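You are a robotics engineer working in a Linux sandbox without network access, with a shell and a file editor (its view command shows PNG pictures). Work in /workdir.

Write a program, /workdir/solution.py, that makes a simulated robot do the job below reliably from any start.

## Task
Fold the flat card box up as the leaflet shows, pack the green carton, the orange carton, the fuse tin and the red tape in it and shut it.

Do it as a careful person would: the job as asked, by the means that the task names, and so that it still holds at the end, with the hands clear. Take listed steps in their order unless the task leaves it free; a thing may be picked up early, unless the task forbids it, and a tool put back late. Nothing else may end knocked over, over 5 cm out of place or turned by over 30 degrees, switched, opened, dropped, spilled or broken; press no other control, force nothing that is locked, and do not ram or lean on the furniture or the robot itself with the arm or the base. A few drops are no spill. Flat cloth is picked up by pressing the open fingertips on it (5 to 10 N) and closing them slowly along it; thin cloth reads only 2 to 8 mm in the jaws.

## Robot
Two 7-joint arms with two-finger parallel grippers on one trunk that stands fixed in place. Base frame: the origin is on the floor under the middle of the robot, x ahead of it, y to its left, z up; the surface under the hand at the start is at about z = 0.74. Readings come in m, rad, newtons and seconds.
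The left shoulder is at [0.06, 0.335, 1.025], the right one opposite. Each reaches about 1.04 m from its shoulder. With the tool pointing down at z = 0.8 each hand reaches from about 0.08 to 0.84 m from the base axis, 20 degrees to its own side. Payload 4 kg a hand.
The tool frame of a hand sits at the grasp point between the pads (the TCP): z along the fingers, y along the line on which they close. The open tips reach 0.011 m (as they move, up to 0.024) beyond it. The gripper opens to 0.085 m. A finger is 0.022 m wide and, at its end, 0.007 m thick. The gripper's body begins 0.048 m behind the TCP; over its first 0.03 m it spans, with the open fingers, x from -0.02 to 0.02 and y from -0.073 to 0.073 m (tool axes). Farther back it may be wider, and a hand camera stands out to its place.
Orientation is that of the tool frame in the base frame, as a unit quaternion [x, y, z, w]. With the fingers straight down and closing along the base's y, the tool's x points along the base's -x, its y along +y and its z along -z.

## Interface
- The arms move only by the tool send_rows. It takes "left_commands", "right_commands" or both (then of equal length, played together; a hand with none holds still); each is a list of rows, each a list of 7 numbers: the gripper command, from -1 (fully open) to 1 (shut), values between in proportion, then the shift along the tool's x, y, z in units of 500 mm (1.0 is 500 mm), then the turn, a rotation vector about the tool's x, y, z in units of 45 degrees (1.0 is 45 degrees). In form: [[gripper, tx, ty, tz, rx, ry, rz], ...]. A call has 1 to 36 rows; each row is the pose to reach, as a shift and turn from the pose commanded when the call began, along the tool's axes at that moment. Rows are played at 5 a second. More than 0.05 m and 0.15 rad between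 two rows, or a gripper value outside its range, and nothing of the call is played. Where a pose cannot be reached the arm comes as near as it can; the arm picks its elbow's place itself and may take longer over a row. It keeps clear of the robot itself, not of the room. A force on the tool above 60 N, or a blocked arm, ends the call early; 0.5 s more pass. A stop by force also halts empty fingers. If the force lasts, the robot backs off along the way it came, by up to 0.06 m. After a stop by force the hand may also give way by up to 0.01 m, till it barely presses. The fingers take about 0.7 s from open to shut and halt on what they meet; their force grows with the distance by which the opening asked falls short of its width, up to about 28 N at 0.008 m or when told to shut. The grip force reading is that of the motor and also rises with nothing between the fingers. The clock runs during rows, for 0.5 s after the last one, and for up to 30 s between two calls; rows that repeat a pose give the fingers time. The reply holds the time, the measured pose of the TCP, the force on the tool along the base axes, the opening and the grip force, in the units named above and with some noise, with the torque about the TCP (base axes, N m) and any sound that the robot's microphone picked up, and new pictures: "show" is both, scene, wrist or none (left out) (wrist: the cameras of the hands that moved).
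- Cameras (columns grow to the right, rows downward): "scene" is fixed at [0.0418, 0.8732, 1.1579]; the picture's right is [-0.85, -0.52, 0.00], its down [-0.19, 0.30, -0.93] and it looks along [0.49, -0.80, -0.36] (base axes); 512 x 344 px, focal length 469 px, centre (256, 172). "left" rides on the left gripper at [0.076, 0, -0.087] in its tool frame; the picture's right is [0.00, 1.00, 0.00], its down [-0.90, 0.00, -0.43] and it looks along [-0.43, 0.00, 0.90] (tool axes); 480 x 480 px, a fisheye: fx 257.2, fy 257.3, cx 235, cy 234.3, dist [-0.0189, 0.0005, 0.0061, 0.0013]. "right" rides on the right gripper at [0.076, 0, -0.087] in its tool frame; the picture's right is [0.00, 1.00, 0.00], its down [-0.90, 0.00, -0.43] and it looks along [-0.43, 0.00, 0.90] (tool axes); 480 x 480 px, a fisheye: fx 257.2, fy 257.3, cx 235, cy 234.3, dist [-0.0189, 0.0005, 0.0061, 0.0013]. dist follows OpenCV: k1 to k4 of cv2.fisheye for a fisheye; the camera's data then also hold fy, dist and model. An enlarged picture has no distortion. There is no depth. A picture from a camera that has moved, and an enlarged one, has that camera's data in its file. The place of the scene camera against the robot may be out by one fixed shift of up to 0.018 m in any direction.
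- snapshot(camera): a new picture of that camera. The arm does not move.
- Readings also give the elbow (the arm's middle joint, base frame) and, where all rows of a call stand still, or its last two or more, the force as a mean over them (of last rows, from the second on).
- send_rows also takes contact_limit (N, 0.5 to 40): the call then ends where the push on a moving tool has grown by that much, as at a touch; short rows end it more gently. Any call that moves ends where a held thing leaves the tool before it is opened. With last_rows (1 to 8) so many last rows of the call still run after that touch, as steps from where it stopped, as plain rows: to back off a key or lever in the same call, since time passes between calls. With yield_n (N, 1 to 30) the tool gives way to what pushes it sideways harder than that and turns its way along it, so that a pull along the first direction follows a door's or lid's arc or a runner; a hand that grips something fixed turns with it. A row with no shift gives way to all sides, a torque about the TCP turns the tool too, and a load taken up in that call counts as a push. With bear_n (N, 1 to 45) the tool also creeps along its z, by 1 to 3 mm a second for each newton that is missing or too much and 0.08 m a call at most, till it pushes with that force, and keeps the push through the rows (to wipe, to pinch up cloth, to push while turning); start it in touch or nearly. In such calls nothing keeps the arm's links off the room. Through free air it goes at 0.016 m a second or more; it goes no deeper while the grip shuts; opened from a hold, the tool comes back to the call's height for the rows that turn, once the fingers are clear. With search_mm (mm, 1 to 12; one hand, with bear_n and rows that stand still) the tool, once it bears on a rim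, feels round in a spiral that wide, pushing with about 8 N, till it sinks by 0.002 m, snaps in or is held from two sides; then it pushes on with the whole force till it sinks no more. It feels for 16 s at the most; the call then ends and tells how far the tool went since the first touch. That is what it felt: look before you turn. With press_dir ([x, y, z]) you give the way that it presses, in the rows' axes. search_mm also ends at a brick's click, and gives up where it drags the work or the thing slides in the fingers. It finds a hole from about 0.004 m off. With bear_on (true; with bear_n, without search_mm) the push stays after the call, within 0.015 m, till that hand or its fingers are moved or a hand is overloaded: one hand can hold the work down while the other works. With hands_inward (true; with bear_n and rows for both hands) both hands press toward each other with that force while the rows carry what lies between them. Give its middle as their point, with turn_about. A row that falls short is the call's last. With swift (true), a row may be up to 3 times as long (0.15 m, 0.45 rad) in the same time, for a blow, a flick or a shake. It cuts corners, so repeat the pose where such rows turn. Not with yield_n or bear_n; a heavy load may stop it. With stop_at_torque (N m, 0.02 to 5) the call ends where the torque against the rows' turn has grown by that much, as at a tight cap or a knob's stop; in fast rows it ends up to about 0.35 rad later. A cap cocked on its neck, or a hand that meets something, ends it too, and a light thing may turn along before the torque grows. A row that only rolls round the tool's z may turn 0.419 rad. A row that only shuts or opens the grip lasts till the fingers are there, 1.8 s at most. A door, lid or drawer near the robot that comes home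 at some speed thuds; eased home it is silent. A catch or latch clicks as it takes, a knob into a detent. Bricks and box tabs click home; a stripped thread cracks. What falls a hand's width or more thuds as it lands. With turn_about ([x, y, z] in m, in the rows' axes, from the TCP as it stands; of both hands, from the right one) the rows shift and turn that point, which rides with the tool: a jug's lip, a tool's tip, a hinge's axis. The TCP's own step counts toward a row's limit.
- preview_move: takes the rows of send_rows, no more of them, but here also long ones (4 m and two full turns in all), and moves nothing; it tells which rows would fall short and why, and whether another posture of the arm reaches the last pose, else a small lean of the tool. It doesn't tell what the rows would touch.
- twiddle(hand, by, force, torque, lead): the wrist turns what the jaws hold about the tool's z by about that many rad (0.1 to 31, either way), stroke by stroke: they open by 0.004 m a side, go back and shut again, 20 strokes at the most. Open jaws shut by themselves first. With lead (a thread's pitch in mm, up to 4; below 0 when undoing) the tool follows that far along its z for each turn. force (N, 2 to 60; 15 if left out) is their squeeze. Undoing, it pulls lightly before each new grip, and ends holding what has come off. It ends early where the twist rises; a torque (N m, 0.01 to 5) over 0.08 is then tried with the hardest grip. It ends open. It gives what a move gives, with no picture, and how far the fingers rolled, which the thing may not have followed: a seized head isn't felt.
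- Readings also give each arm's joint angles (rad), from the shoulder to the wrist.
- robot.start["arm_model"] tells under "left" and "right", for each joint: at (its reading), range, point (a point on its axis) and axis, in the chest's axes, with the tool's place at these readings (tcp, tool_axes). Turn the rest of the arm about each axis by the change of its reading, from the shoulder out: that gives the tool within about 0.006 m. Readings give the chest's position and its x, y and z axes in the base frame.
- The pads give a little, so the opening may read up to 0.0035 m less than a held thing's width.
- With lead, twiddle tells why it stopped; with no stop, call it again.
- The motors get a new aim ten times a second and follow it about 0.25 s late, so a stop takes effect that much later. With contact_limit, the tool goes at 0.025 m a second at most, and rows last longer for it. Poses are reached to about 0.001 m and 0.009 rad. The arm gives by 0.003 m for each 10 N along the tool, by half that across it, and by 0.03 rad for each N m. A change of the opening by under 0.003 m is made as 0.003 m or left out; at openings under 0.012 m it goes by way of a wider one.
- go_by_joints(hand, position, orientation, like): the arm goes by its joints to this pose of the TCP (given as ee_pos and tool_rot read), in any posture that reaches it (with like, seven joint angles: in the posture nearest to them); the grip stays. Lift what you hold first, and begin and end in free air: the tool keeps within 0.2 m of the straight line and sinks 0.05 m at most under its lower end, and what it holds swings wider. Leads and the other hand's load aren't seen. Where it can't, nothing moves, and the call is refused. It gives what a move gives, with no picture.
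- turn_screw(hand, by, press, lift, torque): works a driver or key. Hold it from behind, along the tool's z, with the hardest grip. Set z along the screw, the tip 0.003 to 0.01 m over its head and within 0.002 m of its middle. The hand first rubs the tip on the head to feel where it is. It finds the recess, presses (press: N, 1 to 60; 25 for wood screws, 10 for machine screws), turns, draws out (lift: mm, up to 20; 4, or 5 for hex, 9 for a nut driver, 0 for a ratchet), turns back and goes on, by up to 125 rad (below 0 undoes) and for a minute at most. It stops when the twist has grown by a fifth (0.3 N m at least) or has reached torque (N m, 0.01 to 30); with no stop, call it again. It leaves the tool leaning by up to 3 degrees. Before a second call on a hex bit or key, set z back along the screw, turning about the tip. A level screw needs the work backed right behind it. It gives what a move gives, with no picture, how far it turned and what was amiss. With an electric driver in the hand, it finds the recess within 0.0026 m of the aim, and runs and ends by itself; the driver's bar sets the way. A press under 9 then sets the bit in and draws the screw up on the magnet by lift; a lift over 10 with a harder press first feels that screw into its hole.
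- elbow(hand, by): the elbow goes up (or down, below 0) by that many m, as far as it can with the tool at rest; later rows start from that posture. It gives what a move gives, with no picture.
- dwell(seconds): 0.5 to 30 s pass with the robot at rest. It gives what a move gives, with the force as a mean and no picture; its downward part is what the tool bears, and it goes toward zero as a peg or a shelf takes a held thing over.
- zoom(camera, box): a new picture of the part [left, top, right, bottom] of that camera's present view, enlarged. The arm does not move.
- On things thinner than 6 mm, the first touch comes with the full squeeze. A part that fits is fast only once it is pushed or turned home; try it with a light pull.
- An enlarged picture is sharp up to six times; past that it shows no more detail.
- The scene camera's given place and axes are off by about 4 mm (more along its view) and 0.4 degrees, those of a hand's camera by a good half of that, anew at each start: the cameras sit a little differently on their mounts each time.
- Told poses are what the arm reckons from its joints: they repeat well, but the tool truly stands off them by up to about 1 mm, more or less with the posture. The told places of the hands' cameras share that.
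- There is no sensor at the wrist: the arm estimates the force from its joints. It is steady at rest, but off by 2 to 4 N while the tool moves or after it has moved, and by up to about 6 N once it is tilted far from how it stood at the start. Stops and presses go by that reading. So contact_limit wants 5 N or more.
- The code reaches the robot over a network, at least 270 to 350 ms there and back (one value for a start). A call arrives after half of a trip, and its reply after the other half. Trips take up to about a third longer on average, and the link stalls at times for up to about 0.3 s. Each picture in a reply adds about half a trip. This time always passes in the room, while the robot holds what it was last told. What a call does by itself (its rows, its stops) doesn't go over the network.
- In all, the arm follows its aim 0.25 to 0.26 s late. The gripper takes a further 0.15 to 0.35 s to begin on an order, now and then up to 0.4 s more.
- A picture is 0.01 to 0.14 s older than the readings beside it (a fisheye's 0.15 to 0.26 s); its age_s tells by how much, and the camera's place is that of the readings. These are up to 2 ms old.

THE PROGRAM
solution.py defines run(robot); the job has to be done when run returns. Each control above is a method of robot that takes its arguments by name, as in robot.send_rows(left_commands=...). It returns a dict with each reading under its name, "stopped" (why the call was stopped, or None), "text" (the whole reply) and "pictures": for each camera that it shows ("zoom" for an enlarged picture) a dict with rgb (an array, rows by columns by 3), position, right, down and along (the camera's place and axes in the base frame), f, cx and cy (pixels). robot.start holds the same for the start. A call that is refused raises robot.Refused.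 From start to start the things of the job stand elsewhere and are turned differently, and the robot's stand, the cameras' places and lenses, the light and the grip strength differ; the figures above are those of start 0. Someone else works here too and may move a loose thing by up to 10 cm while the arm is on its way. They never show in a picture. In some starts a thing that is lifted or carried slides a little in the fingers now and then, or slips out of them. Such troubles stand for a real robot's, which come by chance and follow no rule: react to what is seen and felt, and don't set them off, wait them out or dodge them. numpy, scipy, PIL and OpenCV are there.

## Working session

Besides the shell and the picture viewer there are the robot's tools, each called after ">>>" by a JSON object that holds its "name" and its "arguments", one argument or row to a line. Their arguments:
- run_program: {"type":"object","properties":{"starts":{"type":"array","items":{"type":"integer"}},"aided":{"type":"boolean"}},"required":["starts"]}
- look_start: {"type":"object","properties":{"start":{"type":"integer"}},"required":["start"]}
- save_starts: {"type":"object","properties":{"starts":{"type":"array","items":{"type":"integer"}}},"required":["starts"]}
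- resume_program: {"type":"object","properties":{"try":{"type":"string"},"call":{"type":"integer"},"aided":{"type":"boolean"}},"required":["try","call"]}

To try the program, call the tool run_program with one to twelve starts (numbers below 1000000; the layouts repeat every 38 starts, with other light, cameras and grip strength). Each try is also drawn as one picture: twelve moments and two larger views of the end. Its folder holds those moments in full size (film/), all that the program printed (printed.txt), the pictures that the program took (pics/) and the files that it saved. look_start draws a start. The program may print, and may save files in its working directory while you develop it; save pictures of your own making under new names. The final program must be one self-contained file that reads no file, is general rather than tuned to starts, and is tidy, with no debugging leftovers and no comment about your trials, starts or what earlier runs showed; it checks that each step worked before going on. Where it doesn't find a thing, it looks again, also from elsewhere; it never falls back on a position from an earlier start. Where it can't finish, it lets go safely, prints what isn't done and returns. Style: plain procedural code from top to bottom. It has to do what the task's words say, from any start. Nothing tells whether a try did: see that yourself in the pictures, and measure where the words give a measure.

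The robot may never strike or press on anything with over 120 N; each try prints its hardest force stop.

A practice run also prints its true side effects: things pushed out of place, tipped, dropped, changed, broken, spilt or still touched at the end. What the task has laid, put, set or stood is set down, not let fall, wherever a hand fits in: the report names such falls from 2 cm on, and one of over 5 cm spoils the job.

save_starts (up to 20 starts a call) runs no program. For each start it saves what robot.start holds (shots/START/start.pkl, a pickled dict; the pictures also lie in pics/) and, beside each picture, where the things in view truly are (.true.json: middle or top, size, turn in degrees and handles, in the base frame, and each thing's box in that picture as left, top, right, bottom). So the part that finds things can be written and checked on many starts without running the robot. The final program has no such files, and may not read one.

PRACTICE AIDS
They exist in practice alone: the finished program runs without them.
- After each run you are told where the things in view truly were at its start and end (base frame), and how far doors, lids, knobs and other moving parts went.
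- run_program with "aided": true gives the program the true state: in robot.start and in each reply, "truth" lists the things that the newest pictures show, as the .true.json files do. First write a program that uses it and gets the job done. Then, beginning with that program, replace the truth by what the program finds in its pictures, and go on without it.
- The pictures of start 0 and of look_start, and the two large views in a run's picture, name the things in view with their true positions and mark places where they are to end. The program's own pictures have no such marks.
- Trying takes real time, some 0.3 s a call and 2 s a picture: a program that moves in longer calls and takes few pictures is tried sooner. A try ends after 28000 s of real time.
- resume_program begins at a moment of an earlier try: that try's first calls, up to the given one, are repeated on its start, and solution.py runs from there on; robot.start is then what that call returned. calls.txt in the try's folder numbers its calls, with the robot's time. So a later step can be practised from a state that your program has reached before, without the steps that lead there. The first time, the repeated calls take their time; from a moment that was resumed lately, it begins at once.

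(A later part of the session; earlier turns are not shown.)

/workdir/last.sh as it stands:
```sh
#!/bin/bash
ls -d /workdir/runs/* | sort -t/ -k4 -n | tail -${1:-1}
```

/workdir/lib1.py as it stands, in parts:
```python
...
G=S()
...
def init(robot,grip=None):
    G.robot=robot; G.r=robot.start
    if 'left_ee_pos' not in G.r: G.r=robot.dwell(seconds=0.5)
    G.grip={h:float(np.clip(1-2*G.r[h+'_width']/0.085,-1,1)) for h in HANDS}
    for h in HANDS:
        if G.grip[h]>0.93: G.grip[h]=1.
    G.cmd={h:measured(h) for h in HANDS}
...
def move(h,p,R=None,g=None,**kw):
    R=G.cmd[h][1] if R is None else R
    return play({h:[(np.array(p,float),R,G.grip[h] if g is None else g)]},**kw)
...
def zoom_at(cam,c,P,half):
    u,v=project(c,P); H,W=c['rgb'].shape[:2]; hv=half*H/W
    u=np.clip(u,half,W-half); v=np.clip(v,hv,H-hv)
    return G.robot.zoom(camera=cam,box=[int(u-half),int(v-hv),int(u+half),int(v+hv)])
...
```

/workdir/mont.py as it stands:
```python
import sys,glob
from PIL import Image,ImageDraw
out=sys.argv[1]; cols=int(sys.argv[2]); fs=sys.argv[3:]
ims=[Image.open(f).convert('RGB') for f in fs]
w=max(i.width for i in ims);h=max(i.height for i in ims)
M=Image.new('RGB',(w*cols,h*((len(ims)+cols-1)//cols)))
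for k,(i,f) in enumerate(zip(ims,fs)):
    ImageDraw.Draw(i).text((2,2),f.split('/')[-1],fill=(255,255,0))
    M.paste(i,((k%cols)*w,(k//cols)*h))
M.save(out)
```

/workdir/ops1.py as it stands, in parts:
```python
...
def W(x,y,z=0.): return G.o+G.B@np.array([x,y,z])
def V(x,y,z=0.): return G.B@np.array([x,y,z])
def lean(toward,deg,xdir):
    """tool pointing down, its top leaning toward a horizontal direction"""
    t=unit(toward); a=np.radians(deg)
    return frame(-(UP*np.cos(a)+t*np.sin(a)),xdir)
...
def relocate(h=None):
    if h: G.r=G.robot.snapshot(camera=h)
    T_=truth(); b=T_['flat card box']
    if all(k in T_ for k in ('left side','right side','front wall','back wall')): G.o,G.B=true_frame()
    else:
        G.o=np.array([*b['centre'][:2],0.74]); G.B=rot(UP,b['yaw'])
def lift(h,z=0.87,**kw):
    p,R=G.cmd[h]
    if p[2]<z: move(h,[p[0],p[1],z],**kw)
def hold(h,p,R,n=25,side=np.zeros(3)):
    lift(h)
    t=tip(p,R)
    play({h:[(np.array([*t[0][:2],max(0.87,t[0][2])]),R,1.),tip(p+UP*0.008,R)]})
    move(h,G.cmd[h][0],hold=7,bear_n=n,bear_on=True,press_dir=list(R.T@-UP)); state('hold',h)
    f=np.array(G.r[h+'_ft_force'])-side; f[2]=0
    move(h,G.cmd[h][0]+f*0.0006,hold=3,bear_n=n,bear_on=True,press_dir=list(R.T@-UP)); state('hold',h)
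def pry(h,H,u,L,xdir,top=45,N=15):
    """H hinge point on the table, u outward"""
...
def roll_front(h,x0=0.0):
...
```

>>> {"name": "resume_program", "arguments": {
  "try": "runs/012_start8",
  "call": 45,
  "aided": true
}}

```text
start 8: the program ran to its end; ended at 184 s after 24 calls; force stops 0; side effects: spares is still touched; picture: runs/014_start8/film.png
truly, at the start (base frame, m): flat card box middle [0.524, 0.063, 0.741], turned -93.0 degrees; green carton middle [0.407, -0.323, 0.765], turned -88.0 degrees; flat card box inside top [0.525, 0.063, 0.743], turned -93.0 degrees; orange carton middle [0.323, -0.325, 0.763], turned -88.0 degrees; fuse tin middle [0.404, -0.206, 0.761], turned -178.0 degrees; red tape middle [0.32, -0.208, 0.76], turned -178.0 degrees; flat card box inner wall middle [0.368, 0.07, 0.741], turned to 0.0 degrees (shut 90.0, open 0.0); flat card box wall top middle [0.393, 0.069, 0.741], turned to -0.0 degrees (shut 90.0, open 0.0); flat card box front wall middle [0.419, 0.068, 0.741], turned to -0.0 degrees (shut 90.0, open 0.0); flat card box right front ear middle [0.411, -0.051, 0.741], turned to -0.0 degrees (shut 90.0, open 0.0); small goods board middle [0.363, -0.262, 0.745], turned -178.0 degrees; flat card box left front ear middle [0.422, 0.187, 0.741], turned to -0.0 degrees (shut 90.0, open 0.0); flat card box right side middle [0.518, -0.056, 0.741], turned to 0.0 degrees (shut 90.0, open 0.0); flat card box left side middle [0.529, 0.182, 0.741], turned to 0.0 degrees (shut 90.0, open 0.0); flat card box back wall middle [0.628, 0.058, 0.741], turned to -0.0 degrees (shut 90.0, open 0.0); flat card box right back ear middle [0.622, -0.06, 0.741], turned to 0.0 degrees (shut 90.0, open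 0.0)
truly, at the end (base frame, m): flat card box middle [0.531, 0.06, 0.741], turned -90.0 degrees; green carton middle [0.407, -0.323, 0.765], turned -88.0 degrees; flat card box inside top [0.532, 0.06, 0.743], turned -90.0 degrees; orange carton middle [0.323, -0.325, 0.763], turned -88.0 degrees; fuse tin middle [0.404, -0.206, 0.761], turned -178.0 degrees; red tape middle [0.32, -0.208, 0.76], turned -178.0 degrees; flat card box left back ear middle [0.615, 0.139, 0.77], turned to 77.1 degrees (shut 90.0, open 0.0); flat card box left side middle [0.531, 0.163, 0.763], turned to 73.5 degrees (shut 90.0, open 0.0); flat card box back wall middle [0.635, 0.06, 0.742], turned to 0.0 degrees (shut 90.0, open 0.0); flat card box left front ear middle [0.449, 0.136, 0.771], turned to 81.8 degrees (shut 90.0, open 0.0); flat card box right front ear middle [0.445, -0.016, 0.771], turned to 76.6 degrees (shut 90.0, open 0.0); flat card box front wall middle [0.426, 0.061, 0.742], turned to 0.5 degrees (shut 90.0, open 0.0); flat card box right back ear middle [0.612, -0.019, 0.77], turned to 81.1 degrees (shut 90.0, open 0.0); flat card box wall top middle [0.4, 0.061, 0.742], turned to -0.3 degrees (shut 90.0, open 0.0); flat card box inner wall middle [0.375, 0.061, 0.742], turned to -0.1 degrees (shut 90.0, open 0.0); flat card box right side middle [0.53, -0.043, 0.763], turned to 73.3 degrees (shut 90.0, open 0.0)
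truly, parts that move: flat card box inner wall turns from 90 (shut) to 0 (open) degrees: 0 at the start, -0.1 to 0 on the way, -0.1 at the end; flat card box wall top turns from 90 (shut) to 0 (open) degrees: -0 at the start, -0.3 to -0 on the way, -0.3 at the end; flat card box front wall turns from 90 (shut) to 0 (open) degrees: -0 at the start, -0 to 0.5 on the way, 0.5 at the end; flat card box right front ear turns from 90 (shut) to 0 (open) degrees: -0 at the start, -0 to 76.6 on the way, 76.6 at the end; flat card box left front ear turns from 90 (shut) to 0 (open) degrees: -0 at the start, -0 to 81.8 on the way, 81.8 at the end; flat card box right side turns from 90 (shut) to 0 (open) degrees: 0 at the start, 0 to 73.3 on the way, 73.3 at the end; flat card box left side turns from 90 (shut) to 0 (open) degrees: 0 at the start, 0 to 73.5 on the way, 73.5 at the end; flat card box back wall turns from 90 (shut) to 0 (open) degrees: -0 at the start, -0 to -0 on the way, 0 at the end
```

```bash
cd /workdir; d=$(./last.sh); cat $d/log.txt; tail -1 $d/calls.txt; python3 mont.py /tmp/a.png 3 $(ls $d/pics/*right.png | tail -6)
```

```text
hold left t=136.1 p [0.5692 0.0978 0.7667] err mm [0. 0. 0.] deg 0.0 F [-5.5, 5.8, 23.8] w 0.0
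hold left t=137.8 p [0.5689 0.0979 0.7665] err mm [0. 0. 0.] deg 0.0 F [1.1, 0.9, 23.6] w 0.0
   stopped stopped in row 6 (right hand): the force on the tool changed by as much as 
push right t=146.9 p [0.3961 0.0603 0.7544] err mm [-4.2 -0.4 -1. ] deg 0.7 F [-6.3, -0.4, 3.1] w 0.0853
z0 0.0007 edge 0.0937 f 6.6959 off 0.0059
pried right t=153.6 p [0.4227 0.0608 0.8127] err mm [ 0.3  0.2 -0.3] deg 0.3 F [-0.6, 0.5, 0.6] w 0.0853
 [0.531, 0.06, 0.741] -90.0 0 LBE=77 LFE=82 LS=74 RBE=81 RFE=77 RS=73
set [0.531, 0.06, 0.741] -90.0 0 LBE=77 LFE=82 LS=74 RBE=81 RFE=77 RS=73
up right t=165.5 p [0.458  0.061  0.8406] err mm [-0.3  0.1 -0.2] deg 0.1 F [0.0, 0.5, 0.4] w 0.0
 [0.531, 0.06, 0.741] -90.0 0 LBE=77 LFE=82 LS=74 RBE=81 RFE=77 RS=73
rolled right t=169.2 p [0.4645 0.0611 0.8155] err mm [-0.2  0.2  0.3] deg 0.3 F [0.1, -1.2, -0.2] w 0.0351
 [0.531, 0.06, 0.741] -90.0 0 LBE=77 LFE=82 LS=74 RBE=81 RFE=77 RS=73
down right t=172.8 p [0.4636 0.061  0.7749] err mm [-0.2  0.1 -0.5] deg 0.3 F [-0.6, -0.4, 0.3] w 0.0323
 [0.531, 0.06, 0.741] -90.0 0 LBE=77 LFE=82 LS=74 RBE=81 RFE=77 RS=73
squeeze right t=175.8 p [0.4539 0.0607 0.7723] err mm [ 0.1 -0.2 -0.2] deg 0.4 F [0.3, 0.9, 0.4] w 0.0127
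 [0.531, 0.06, 0.741] -90.0 0 LBE=77 LFE=82 LS=74 RBE=81 RFE=77 RS=73
pinch right t=178.4 p [0.4521 0.0611 0.7724] err mm [ 0.4  0.2 -0.1] deg 0.4 F [-0.1, 0.8, 0.2] w 0.0
 [0.531, 0.06, 0.741] -90.0 0 LBE=77 LFE=82 LS=74 RBE=81 RFE=77 RS=73
set [0.531, 0.06, 0.741] -90.0 0 LBE=77 LFE=82 LS=74 RBE=81 RFE=77 RS=73
69 183.3 s zoom
```

View /tmp/a.png

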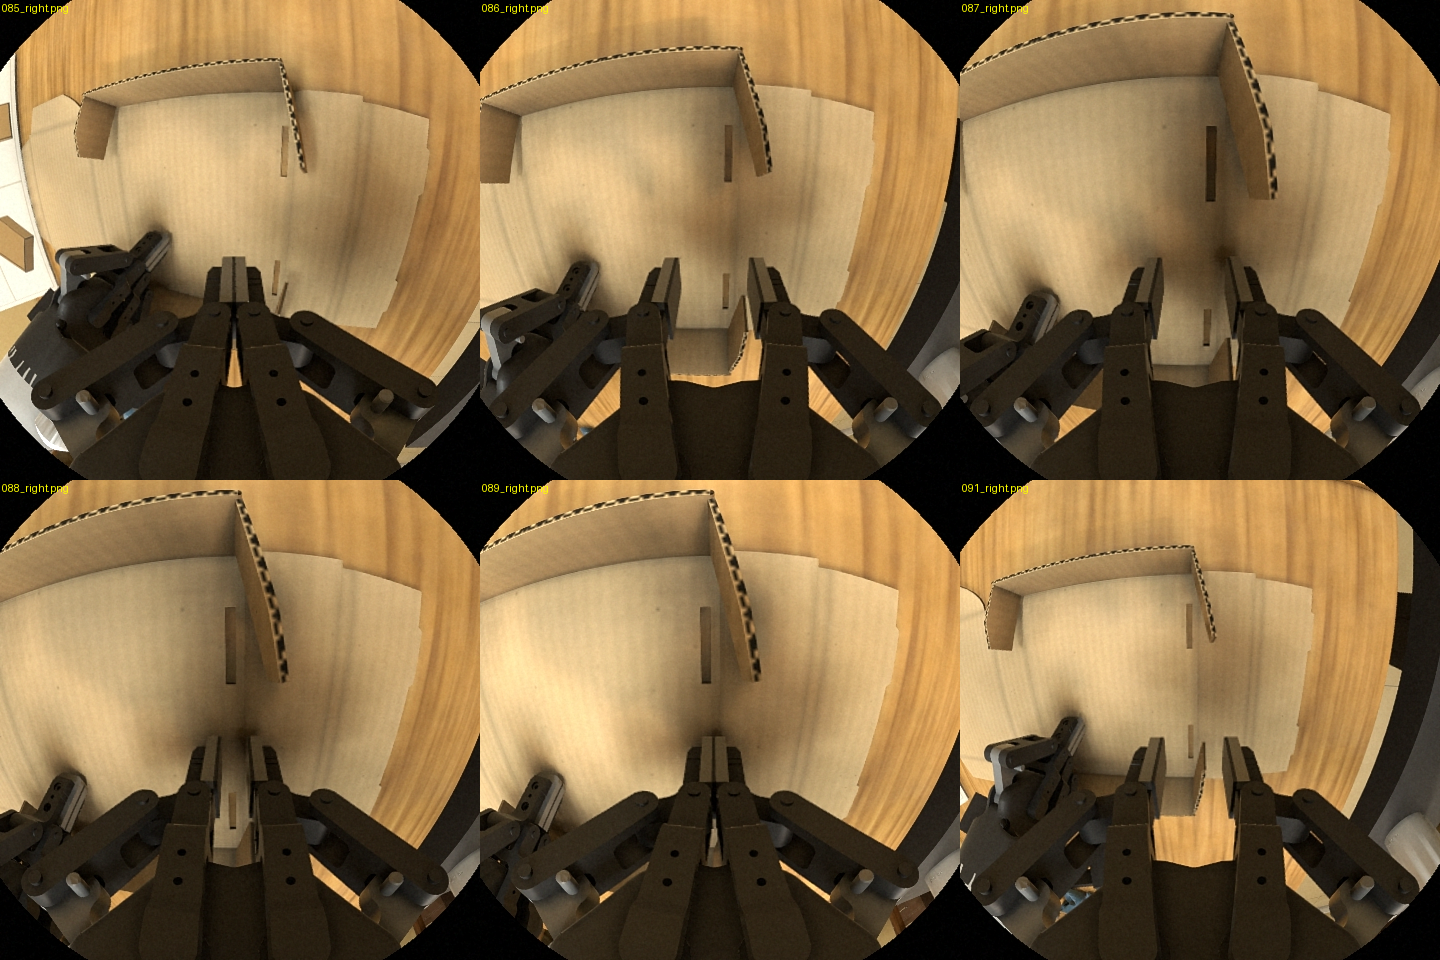

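```bash
cd /workdir && ls && cat lib1.py && cat ops1.py && cat prog.py
```

```text
last.sh
lib0.py
lib1.py
mont.py
ops1.py
pics
prog.py
runs
shots
solution.py
start0
tab.py
import numpy as np, cv2, pickle
from scipy.spatial.transform import Rotation as Rot
from PIL import Image
class S: pass
G=S()
HANDS=('left','right')
LOG=[]
def log(*a):
    s=' '.join(str(np.round(x,4)) if isinstance(x,(np.ndarray,float)) else str(x) for x in a)
    open('log.txt','a').write(s+'\n')
def measured(h): return np.array(G.r[h+'_ee_pos']), Rot.from_quat(G.r[h+'_tool_rot']).as_matrix()
def init(robot,grip=None):
    G.robot=robot; G.r=robot.start
    if 'left_ee_pos' not in G.r: G.r=robot.dwell(seconds=0.5)
    G.grip={h:float(np.clip(1-2*G.r[h+'_width']/0.085,-1,1)) for h in HANDS}
    for h in HANDS:
        if G.grip[h]>0.93: G.grip[h]=1.
    G.cmd={h:measured(h) for h in HANDS}
def unit(v): v=np.array(v,float); return v/np.linalg.norm(v)
def frame(z,x):
    z=unit(z); x=np.array(x,float); x=unit(x-z*(x@z))
    return np.column_stack([x,np.cross(z,x),z])
def rot(axis,deg): return Rot.from_rotvec(unit(axis)*np.radians(deg)).as_matrix()
def between(a,b,t):
    return a[0]+(b[0]-a[0])*t, a[1]@Rot.from_rotvec(Rot.from_matrix(a[1].T@b[1]).as_rotvec()*t).as_matrix()
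def play(paths,step=0.04,turn=0.13,hold=0,**kw):
    """paths: hand -> list of (p,R[,grip]); equal lengths"""
    hs=list(paths); n=len(paths[hs[0]])
    seq={h:[] for h in hs}; cur={h:G.cmd[h] for h in hs}; g={h:G.grip[h] for h in hs}
    for i in range(n):
        m=1
        for h in hs:
            w=paths[h][i]
            m=max(m,np.ceil(np.linalg.norm(w[0]-cur[h][0])/step-1e-6),np.ceil(Rot.from_matrix(cur[h][1].T@w[1]).magnitude()/turn-1e-6))
        for h in hs:
            w=paths[h][i]; w=(np.array(w[0],float),)+tuple(w[1:])
            if len(w)>2: g[h]=w[2]
            seq[h]+=[(*between(cur[h],w,k/m),g[h]) for k in range(1,int(m)+1)]; cur[h]=w[:2]
    for h in hs: seq[h]+=[seq[h][-1]]*hold
    N=len(seq[hs[0]]); show=kw.pop('show',None)
    for i in range(0,N,36):
        args={}
        for h in hs:
            p0,R0=G.cmd[h]
            args[h+'_commands']=[[float(v) for v in (gg,*(R0.T@(p-p0)/0.5),*(Rot.from_matrix(R0.T@R).as_rotvec()/(np.pi/4)))] for p,R,gg in seq[h][i:i+36]]
        if show and i+36>=N: args['show']=show
        G.r=G.robot.send_rows(**args,**kw)
        for h in hs:
            w=seq[h][min(i+36,N)-1]; G.cmd[h]=w[:2]; G.grip[h]=w[2]
        if G.r['stopped'] or 'bear_n' in kw:
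            for h in hs: G.cmd[h]=measured(h)
        extra=[l for l in G.r['text'].split('\n') if not l.startswith(('left_','right_','chest','clock')) and 'joints allow' not in l and 'stops so far' not in l and 'stopped in row' not in l]
        if extra: log('   >',' | '.join(extra)[:400])
        if G.r['stopped']: log('   stopped',G.r['stopped'][:75]); break
    return G.r
def move(h,p,R=None,g=None,**kw):
    R=G.cmd[h][1] if R is None else R
    return play({h:[(np.array(p,float),R,G.grip[h] if g is None else g)]},**kw)
def state(tag,h):
    p,R=measured(h)
    log(tag,h,'t=%.1f'%G.r['clock'],'p',p,'err mm',np.round((p-G.cmd[h][0])*1e3,1),'deg %.1f'%np.degrees(Rot.from_matrix(R.T@G.cmd[h][1]).magnitude()),'F',G.r[h+'_ft_force'],'w',G.r[h+'_width'])
def truth(r=None): return {t['name'].replace('flat card box ',''):t for t in (r or G.r).get('truth',[])}
def angles(tag='',r=None):
    T=truth(r); b=T.get('flat card box',{})
    log(tag,b.get('centre'),b.get('yaw'),b.get('tilt'),' '.join('%s=%.0f'%(''.join(w[0] for w in k.split()).upper() if k.count(' ') else k,t['now']) for k,t in sorted(T.items()) if 'now' in t and abs(t['now'])>0.6))
def project(c,P):
    P=np.asarray(P,float)-c['position']
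    x,y,z=P@c['right'],P@c['down'],P@c['along']
    if c.get('model')=='fisheye':
        r=np.hypot(x,y)+1e-12; t=np.arctan2(r,z); k=c['dist']
        td=t*(1+k[0]*t**2+k[1]*t**4+k[2]*t**6+k[3]*t**8)
        return np.stack([c['cx']+c['f']*td*x/r,c['cy']+c['fy']*td*y/r],-1)
    return np.stack([c['cx']+c['f']*x/z,c['cy']+c.get('fy',c['f'])*y/z],-1)
def zoom_at(cam,c,P,half):
    u,v=project(c,P); H,W=c['rgb'].shape[:2]; hv=half*H/W
    u=np.clip(u,half,W-half); v=np.clip(v,hv,H-hv)
    return G.robot.zoom(camera=cam,box=[int(u-half),int(v-hv),int(u+half),int(v+hv)])
def true_frame(r=None):
    T=truth(r)
    piv=[np.array(T[k]['pivot']) for k in ('left side','right side','front wall','back wall')]
    ex=unit(piv[1]-piv[0]); e2=unit(piv[3]-piv[2]); ex=unit(ex+np.array([e2[1],-e2[0],0])); ex[2]=0
    o=np.mean(piv,0); o[2]=0.74
    return o,np.column_stack([ex,[-ex[1],ex[0],0],[0,0,1]])
UP=np.array([0,0,1.])
TIP=0.024; T=0.0027
def W(x,y,z=0.): return G.o+G.B@np.array([x,y,z])
def V(x,y,z=0.): return G.B@np.array([x,y,z])
def lean(toward,deg,xdir):
    """tool pointing down, its top leaning toward a horizontal direction"""
    t=unit(toward); a=np.radians(deg)
    return frame(-(UP*np.cos(a)+t*np.sin(a)),xdir)
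def tip(p,R,g=1.): return np.array(p)-R[:,2]*TIP,R,g
def relocate(h=None):
    if h: G.r=G.robot.snapshot(camera=h)
    T_=truth(); b=T_['flat card box']
    if all(k in T_ for k in ('left side','right side','front wall','back wall')): G.o,G.B=true_frame()
    else:
        G.o=np.array([*b['centre'][:2],0.74]); G.B=rot(UP,b['yaw'])
def lift(h,z=0.87,**kw):
    p,R=G.cmd[h]
    if p[2]<z: move(h,[p[0],p[1],z],**kw)
def hold(h,p,R,n=25,side=np.zeros(3)):
    lift(h)
    t=tip(p,R)
    play({h:[(np.array([*t[0][:2],max(0.87,t[0][2])]),R,1.),tip(p+UP*0.008,R)]})
    move(h,G.cmd[h][0],hold=7,bear_n=n,bear_on=True,press_dir=list(R.T@-UP)); state('hold',h)
    f=np.array(G.r[h+'_ft_force'])-side; f[2]=0
    move(h,G.cmd[h][0]+f*0.0006,hold=3,bear_n=n,bear_on=True,press_dir=list(R.T@-UP)); state('hold',h)
def pry(h,H,u,L,xdir,top=45,N=15):
    """H hinge point on the table, u outward"""
    R=lean(u,5,xdir); s=np.sign(R[:,1]@u)
    edge=np.array([0,0.0425*s,0.011])
    at=lambda d,z: (H+u*d+UP*z-R@edge,R,-1.)
    lift(h)
    play({h:[at(L+0.009,0.11),at(L+0.009,0.006)]},hold=1)
    play({h:[at(L+0.009,-0.005)]},step=0.002,contact_limit=6)
    p,Rm=measured(h); z0=(p+Rm@edge-H)[2]+0.0003
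    play({h:[at(L+0.009,z0+0.0002),at(L+0.003,z0)]},hold=2,step=0.003)
    f0=np.array(G.r[h+'_ft_force'])@u
    play({h:[at(L-0.007,z0)]},hold=3,step=0.003); state('push',h)
    p,Rm=measured(h); e=(p+Rm@edge-H)@u; f=np.array(G.r[h+'_ft_force'])@u-f0
    off=np.clip((e-L+0.007)*N/max(f,1),N/2200,N/1150)
    log('z0',z0,'edge',e,'f',f,'off',off)
    r=e-off
    play({h:[at(r,z0)]+[at(r*np.cos(a),z0+(r+off*0.3)*np.sin(a)) for a in np.radians(np.linspace(0,top,10)[1:])]},hold=1,step=0.003,show='wrist'); state('pried',h); angles()
    a=np.radians(top)
    play({h:[at((L+0.004)*np.cos(a),z0+(L+0.002)*np.sin(a)),at(L+0.012,L*0.9)]},step=0.006,show='wrist'); angles('set')
def overfold(h,H,u,L,xdir,a0=14,top=172,tilt=20,d=0.009):
    R=lean(u,tilt,xdir); back=R[:,1]*np.sign(R[:,1]@u)
    def at(c): return tip(c+back*0.0075,R)
    pts=[]
    for a in np.radians(np.arange(a0,top+1,(top-a0)/20)):
        e=u*np.cos(a)+UP*np.sin(a); n=u*np.sin(a)-UP*np.cos(a)
        c=H+UP*T/2+n*T/2+e*L+(R[:,2]*d if a<np.radians(90-tilt) else -e*d)
        c=c+n*max(0,-(back@n)*0.013)
        c[2]=max(c[2],H[2]+0.006)
        pts.append(at(c))
    c0=H+u*(L+0.012)
    play({h:[at(c0+UP*0.04),at(c0+UP*0.006)]},hold=1)
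    play({h:pts},step=0.01,hold=3,show='wrist'); state('over',h); angles()
    play({h:[at(H-u*0.012+UP*0.05),at(H+u*0.02+UP*0.065)]},step=0.01,hold=2,show='wrist'); angles('set')
def ear(h,sx,sy,R,top=150,r=0.036,z=0.016):
    C=W(sx*0.0965,sy*0.0785,z); pts=[]
    for a in np.radians(np.linspace(0,top,16)):
        e=V(-sx*np.sin(a),sy*np.cos(a)); n=V(sx*np.cos(a),sy*np.sin(a))
        sup=abs(n@R[:,0])*0.011+abs(n@R[:,1])*0.010+T/2
        pts.append(C+e*r+n*sup)
    s=pts[0]+V(sx*0.018,0)
    play({h:[tip(s+UP*0.06,R),tip(s,R)]})
    play({h:[tip(p,R) for p in pts]},step=0.012,hold=1,show='wrist'); state('ear',h); angles()
    play({h:[tip(p,R) for p in pts[::-1][:9:2]]+[tip(pts[7]+UP*0.06,R)]},step=0.02,show='wrist'); angles('set')
def grip_of(w): return 1-2*w/0.085
def reach_of(w):
    dy=0.037-(0.085-w)/2
    return 0.011+np.sqrt(0.0575**2-dy**2)-0.044
def roll_front(h,x0=0.0):
    X,Y=V(1,0),V(0,1)
    def pose(th,rho,tilt,w,d=0.009):
        R=lean(-Y,tilt,X); fwd=R[:,1]*np.sign(R[:,1]@Y)
        dirn=lambda a: -Y*np.cos(np.radians(a))+UP*np.sin(np.radians(a))
        e=dirn(th+rho); n=dirn(th+rho-90)
        c=W(x0,-0.0815,T/2)+dirn(th)*0.045+dirn(th+rho/2)*0.006+e*0.045+n*T/2
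        c=c+(R[:,2]*d if th+rho<90-tilt else -e*d)
        c=c+n*max(0,(fwd@n)*(0.0065 if w>0.004 else 0.013))
        c[2]=max(c[2],0.746)
        return c-fwd*(w/2+0.0070)-R[:,2]*reach_of(w),R,grip_of(w)
    R=lean(-Y,20,X)
    c0=W(x0,-0.198)
    play({h:[tip(c0+UP*0.04,R),tip(c0+UP*0.006,R)]},hold=1)
    play({h:[pose(t,(t-10)*0.5,20,0) for t in np.linspace(10,90,13)]},step=0.012,hold=2,show='both'); state('up',h); angles()
    play({h:[pose(90,41+49*t,20-20*t,0.035*t) for t in np.linspace(0,1,9)]},step=0.008,hold=2,show='both'); state('rolled',h); angles()
    R=lean(-Y,0,X)
    at=lambda w,z: (W(x0,-0.0832+w/2,z+reach_of(w)),R,grip_of(w))
    play({h:[at(0.035,0.04),at(0.033,0.012)]},step=0.004,hold=2,show='both'); state('down',h); angles()
    play({h:[at(w,0.008) for w in (0.028,0.024,0.02,0.016,0.013)]},step=0.004,hold=3,show='both'); state('squeeze',h); angles()
    play({h:[at(0.0087,0.008)[:2]+(1.,)]},step=0.004,hold=6,show='both'); state('pinch',h); angles()
    play({h:[at(0.0087,0.008)[:2]+(grip_of(0.03),)]},hold=4)
    lift(h,0.86,show='both'); angles('set')
def run(robot):
    init(robot)
    sc=pickle.load(open('/workdir/shots/8/start.pkl','rb'))['pictures']['scene']
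    G.r=robot.dwell(seconds=0.5); relocate('left')
    X,Y=V(1,0),V(0,1)
    lift('left'); lift('right'); move('right',W(0.1,-0.18,0.15),lean(-Y,5,X))
    hold('left',W(-0.03,0.035,T),lean(-X+Y*0.5,20,-Y),side=Y*2)
    relocate('left')
    pry('right',W(0,-0.0815),-Y,0.0963,X,top=40,N=9)
    relocate()
    roll_front('right')
    zoom_at('scene',sc,W(0,0,0.02),100)
```

View /workdir/start0/pics/000_scene.png

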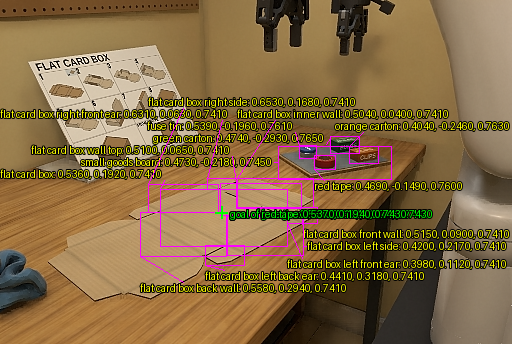

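```bash
cd /workdir && ls runs && ls runs/014*/ runs/014*/pics && cat runs/014*/log.txt && cat runs/013*/log.txt; cat runs/012_start8/log.txt
```

```text
003_start0
004_start0
005_start0
006_start8
007_start8
008_start8
009_start8
010_start8
011_start8
012_start8
013_start8
014_start8
runs/014_start8/:
calls.txt
film
film.png
log.txt
pics
printed.txt
solution.py

runs/014_start8/pics:
064_left.json
064_left.png
066_left.json
066_left.png
075_left.json
075_left.png
081_right.json
081_right.png
083_right.json
083_right.png
085_right.json
085_right.png
085_scene.json
085_scene.png
086_right.json
086_right.png
086_scene.json
086_scene.png
087_right.json
087_right.png
087_scene.json
087_scene.png
088_right.json
088_right.png
088_scene.json
088_scene.png
089_right.json
089_right.png
089_scene.json
089_scene.png
091_right.json
091_right.png
091_scene.json
091_scene.png
092_zoom.json
092_zoom.png
hold left t=136.1 p [0.5692 0.0978 0.7667] err mm [0. 0. 0.] deg 0.0 F [-5.5, 5.8, 23.8] w 0.0
hold left t=137.8 p [0.5689 0.0979 0.7665] err mm [0. 0. 0.] deg 0.0 F [1.1, 0.9, 23.6] w 0.0
   stopped stopped in row 6 (right hand): the force on the tool changed by as much as 
push right t=146.9 p [0.3961 0.0603 0.7544] err mm [-4.2 -0.4 -1. ] deg 0.7 F [-6.3, -0.4, 3.1] w 0.0853
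z0 0.0007 edge 0.0937 f 6.6959 off 0.0059
pried right t=153.6 p [0.4227 0.0608 0.8127] err mm [ 0.3  0.2 -0.3] deg 0.3 F [-0.6, 0.5, 0.6] w 0.0853
 [0.531, 0.06, 0.741] -90.0 0 LBE=77 LFE=82 LS=74 RBE=81 RFE=77 RS=73
set [0.531, 0.06, 0.741] -90.0 0 LBE=77 LFE=82 LS=74 RBE=81 RFE=77 RS=73
up right t=165.5 p [0.458  0.061  0.8406] err mm [-0.3  0.1 -0.2] deg 0.1 F [0.0, 0.5, 0.4] w 0.0
 [0.531, 0.06, 0.741] -90.0 0 LBE=77 LFE=82 LS=74 RBE=81 RFE=77 RS=73
rolled right t=169.2 p [0.4645 0.0611 0.8155] err mm [-0.2  0.2  0.3] deg 0.3 F [0.1, -1.2, -0.2] w 0.0351
 [0.531, 0.06, 0.741] -90.0 0 LBE=77 LFE=82 LS=74 RBE=81 RFE=77 RS=73
down right t=172.8 p [0.4636 0.061  0.7749] err mm [-0.2  0.1 -0.5] deg 0.3 F [-0.6, -0.4, 0.3] w 0.0323
 [0.531, 0.06, 0.741] -90.0 0 LBE=77 LFE=82 LS=74 RBE=81 RFE=77 RS=73
squeeze right t=175.8 p [0.4539 0.0607 0.7723] err mm [ 0.1 -0.2 -0.2] deg 0.4 F [0.3, 0.9, 0.4] w 0.0127
 [0.531, 0.06, 0.741] -90.0 0 LBE=77 LFE=82 LS=74 RBE=81 RFE=77 RS=73
pinch right t=178.4 p [0.4521 0.0611 0.7724] err mm [ 0.4  0.2 -0.1] deg 0.4 F [-0.1, 0.8, 0.2] w 0.0
 [0.531, 0.06, 0.741] -90.0 0 LBE=77 LFE=82 LS=74 RBE=81 RFE=77 RS=73
set [0.531, 0.06, 0.741] -90.0 0 LBE=77 LFE=82 LS=74 RBE=81 RFE=77 RS=73
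hold left t=135.4 p [0.5685 0.0974 0.7667] err mm [0. 0. 0.] deg 0.0 F [-5.1, 5.2, 24.9] w 0.0
   stopped stopped in row 5 (right hand): the force on the tool changed by as much as 
push right t=144.5 p [0.3974 0.0613 0.7545] err mm [-2.7  0.1 -0.6] deg 0.4 F [-4.9, 0.2, 3.6] w 0.0853
z0 0.0004 edge 0.0441 f 5.096 off 0.0082
pried right t=149.5 p [0.4087 0.0611 0.7828] err mm [-7.3 -0.  -0.5] deg 1.2 F [-11.8, -1.7, 2.2] w 0.0855
 [0.536, 0.059, 0.741] -90.0 0 FW=6 IW=13 LBE=77 LFE=82 LS=74 RBE=81 RFE=77 RS=73 WT=13
set [0.536, 0.059, 0.741] -90.0 0 LBE=77 LFE=82 LS=74 RBE=81 RFE=77 RS=73
up right t=162.2 p [0.4652 0.0603 0.8408] err mm [1.4 0.9 0.4] deg 0.2 F [-0.4, 0.5, -0.3] w 0.0
 [0.536, 0.059, 0.741] -90.0 0 LBE=77 LFE=82 LS=74 RBE=81 RFE=77 RS=73
rolled right t=165.6 p [0.4705 0.0603 0.8155] err mm [0.8 0.9 0.3] deg 0.2 F [-0.2, 0.6, 0.6] w 0.0351
 [0.536, 0.059, 0.741] -90.0 0 LBE=77 LFE=82 LS=74 RBE=81 RFE=77 RS=73
down right t=169.4 p [0.4696 0.0599 0.7755] err mm [0.8 0.5 0.1] deg 0.2 F [0.3, -1.1, -0.5] w 0.0323
 [0.536, 0.059, 0.741] -90.0 0 LBE=77 LFE=82 LS=74 RBE=81 RFE=77 RS=73
squeeze right t=172.4 p [0.4596 0.0601 0.7727] err mm [0.8 0.7 0.2] deg 0.3 F [-0.5, -0.1, 0.5] w 0.0127
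 [0.536, 0.059, 0.741] -90.0 0 LBE=77 LFE=82 LS=74 RBE=81 RFE=77 RS=73
pinch right t=175.0 p [0.458  0.0603 0.773 ] err mm [1.3 0.8 0.5] deg 0.2 F [-0.8, 0.2, -0.4] w 0.0
 [0.536, 0.059, 0.741] -90.0 0 LBE=77 LFE=82 LS=74 RBE=81 RFE=77 RS=73
set [0.536, 0.059, 0.741] -90.0 0 LBE=77 LFE=82 LS=74 RBE=81 RFE=77 RS=73
hold right t=8.2 p [0.5219 0.0248 0.7653] err mm [0. 0. 0.] deg 0.0 F [-7.1, -4.4, 24.8] w 0.0
   > stopped in row 6 (left hand): the force on the tool changed by as much as was asked; the commanded pose now lies on the row's line, as far along as the tool got
   stopped stopped in row 6 (left hand): the force on the tool changed by as much as was asked; the commanded pose now lies on the row's line, as far along as the tool got
push left t=16.9 p [0.528  0.1625 0.7547] err mm [ 0.   6.5 -0.6] deg 0.5 F [0.9, 8.1, 1.3] w 0.0853
z0 0.0006 edge 0.0446 f 7.4954 off 0.013
pried left t=21.7 p [0.5283 0.1502 0.781 ] err mm [1.1 9.8 0.6] deg 1.0 F [2.0, 14.5, 2.1] w 0.0855
 [0.525, 0.061, 0.741] -92.0 0 {'left side': 36.9}
set [0.525, 0.061, 0.741] -92.0 0 {'left side': 14.2}
over left t=32.2 p [0.528  0.1417 0.7802] err mm [0.8 2.1 9.8] deg 0.2 F [-2.6, 8.7, 19.2] w 0.0
 [0.525, 0.061, 0.741] -92.0 0 {'left side': 148.1, 'left back ear': -31.1, 'left front ear': -31.2}
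set [0.525, 0.061, 0.741] -92.0 0 {'left side': 78.4, 'left front ear': -17.6, 'left back ear': -17.6}
hold left t=45.3 p [0.5268 0.0989 0.7653] err mm [0. 0. 0.] deg 0.0 F [-4.1, 4.8, 24.9] w 0.0
   > stopped in row 3 (right hand): the force on the tool changed by as much as was asked; the commanded pose now lies on the row's line, as far along as the tool got
   stopped stopped in row 3 (right hand): the force on the tool changed by as much as was asked; the commanded pose now lies on the row's line, as far along as the tool got
push right t=53.5 p [ 0.5229 -0.0392  0.7543] err mm [ 1.6 -6.9  0.9] deg 0.7 F [-1.9, -7.2, 7.2] w 0.0855
z0 -0.0012 edge 0.045 f 4.343 off 0.013
pried right t=58.3 p [ 0.5241 -0.0288  0.7777] err mm [  2.  -11.9  -1.2] deg 1.0 F [-1.6, -14.0, 4.0] w 0.0855
 [0.527, 0.063, 0.741] -93.0 0 {'right side': 32.0, 'left side': 78.3, 'left back ear': -17.6, 'left front ear': -17.6}
set [0.527, 0.063, 0.741] -93.0 0 {'right side': 11.2, 'left side': 78.3, 'left back ear': -17.6, 'left front ear': -17.6}
over right t=69.4 p [ 0.5244 -0.0186  0.7802] err mm [ 2.3 -2.8  9.8] deg 0.8 F [-5.6, -6.5, 17.9] w 0.0
 [0.527, 0.063, 0.741] -93.0 0 {'right side': 147.4, 'left side': 78.3, 'right back ear': -28.8, 'right front ear': -28.8, 'left back ear': -17.6, 'left front ear': -17.6}
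set [0.527, 0.063, 0.741] -93.0 0 {'left side': 78.3, 'right side': 78.0, 'right back ear': -14.6, 'left back ear': -17.6, 'right front ear': -14.5, 'left front ear': -17.6}
ear right t=79.7 p [ 0.4689 -0.0042  0.7793] err mm [ 0.7  0.3 -0.2] deg 0.5 F [-0.1, 0.9, 1.1] w 0.0
 [0.528, 0.063, 0.741] -93.0 0 {'right front ear': 145.5, 'left side': 78.3, 'right side': 74.1, 'left back ear': -17.6, 'left front ear': -17.6, 'right back ear': -10.2}
set [0.528, 0.063, 0.741] -93.0 0 {'left side': 78.3, 'right front ear': 76.8, 'left back ear': -17.6, 'left front ear': -17.6, 'right side': 73.6, 'right back ear': -10.2}
ear right t=90.1 p [ 0.579  -0.01    0.7784] err mm [ 0.9 -0.2 -1.1] deg 0.5 F [0.6, 1.8, 0.3] w 0.0
 [0.529, 0.064, 0.741] -92.0 0 {'right back ear': 150.0, 'right side': 73.2, 'left side': 78.3, 'left back ear': -17.6, 'left front ear': -17.6, 'right front ear': 76.7}
set [0.529, 0.063, 0.741] -92.0 0 {'left side': 78.3, 'right back ear': 81.2, 'left back ear': -17.6, 'right side': 73.3, 'left front ear': -17.6, 'right front ear': 76.7}
hold right t=102.9 p [0.5294 0.025  0.7652] err mm [0. 0. 0.] deg 0.0 F [-8.4, -4.2, 26.1] w 0.0
   > stops so far: 1, the hardest at 60 N | stopped in row 6 (left hand): the force on the tool passed its limit at 60 N (the readings are from after the stop); the commanded pose is now the measured one
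   stopped stopped in row 6 (left hand): the force on the tool passed its limit at 60 N (the readings are from after the stop); the commanded pose is now the measured one
   > stops so far: 1, the hardest at 60 N
ear left t=110.5 p [0.4765 0.1348 0.7794] err mm [-0.1 -0.7 -0.1] deg 0.2 F [2.2, -0.7, -1.2] w 0.0
 [0.531, 0.06, 0.741] -91.0 0 {'left front ear': 150.5, 'left side': 73.0, 'right side': 73.3, 'right back ear': 81.1, 'right front ear': 76.6, 'left back ear': -17.0}
   > stops so far: 1, the hardest at 60 N
set [0.531, 0.06, 0.741] -91.0 0 {'right side': 73.3, 'left front ear': 81.9, 'right back ear': 81.1, 'right front ear': 76.6, 'left side': 73.0, 'left back ear': -17.0}
   > stops so far: 1, the hardest at 60 N
   > stops so far: 1, the hardest at 60 N
ear left t=120.3 p [0.5862 0.1317 0.7798] err mm [-0.3 -0.2  0.3] deg 0.2 F [1.9, -0.5, -0.1] w 0.0
 [0.53, 0.06, 0.741] -90.0 0 {'left back ear': 145.9, 'left side': 74.0, 'right side': 73.3, 'right back ear': 81.1, 'right front ear': 76.6, 'left front ear': 81.8}
   > stops so far: 1, the hardest at 60 N
set [0.53, 0.06, 0.741] -90.0 0 {'right side': 73.3, 'left back ear': 77.1, 'right back ear': 81.1, 'right front ear': 76.6, 'left side': 73.5, 'left front ear': 81.8}
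```

View /workdir/start0/pics/000_left.png

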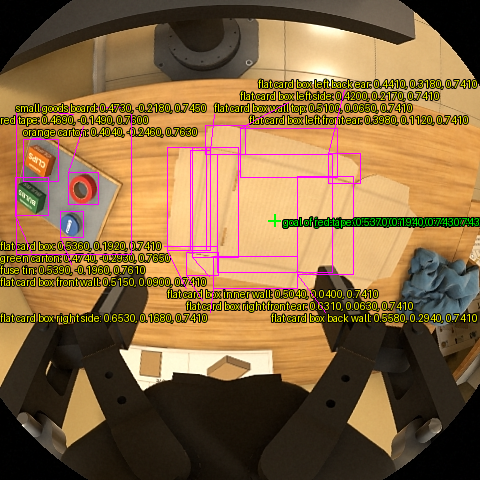

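```bash
cd /workdir && cat > prog.py <<'EOF'
def run(robot):
    init(robot)
    sc=pickle.load(open('/workdir/shots/8/start.pkl','rb'))['pictures']['scene']
    G.r=robot.dwell(seconds=0.5); relocate('left')
    X,Y=V(1,0),V(0,1)
    lift('left'); lift('right'); move('right',W(0.1,-0.18,0.15),lean(-Y,5,X))
    hold('left',W(-0.03,0.035,T),lean(-X+Y*0.5,20,-Y),side=Y*2)
    relocate('left')
    pry('right',W(0,-0.1295),-Y,0.0483,X,top=80,N=15)
    relocate()
    roll_front('right')
    zoom_at('scene',sc,W(0,0,0.02),100)
EOF
cat lib1.py ops1.py prog.py > solution.py
```

```text
(no output)
```

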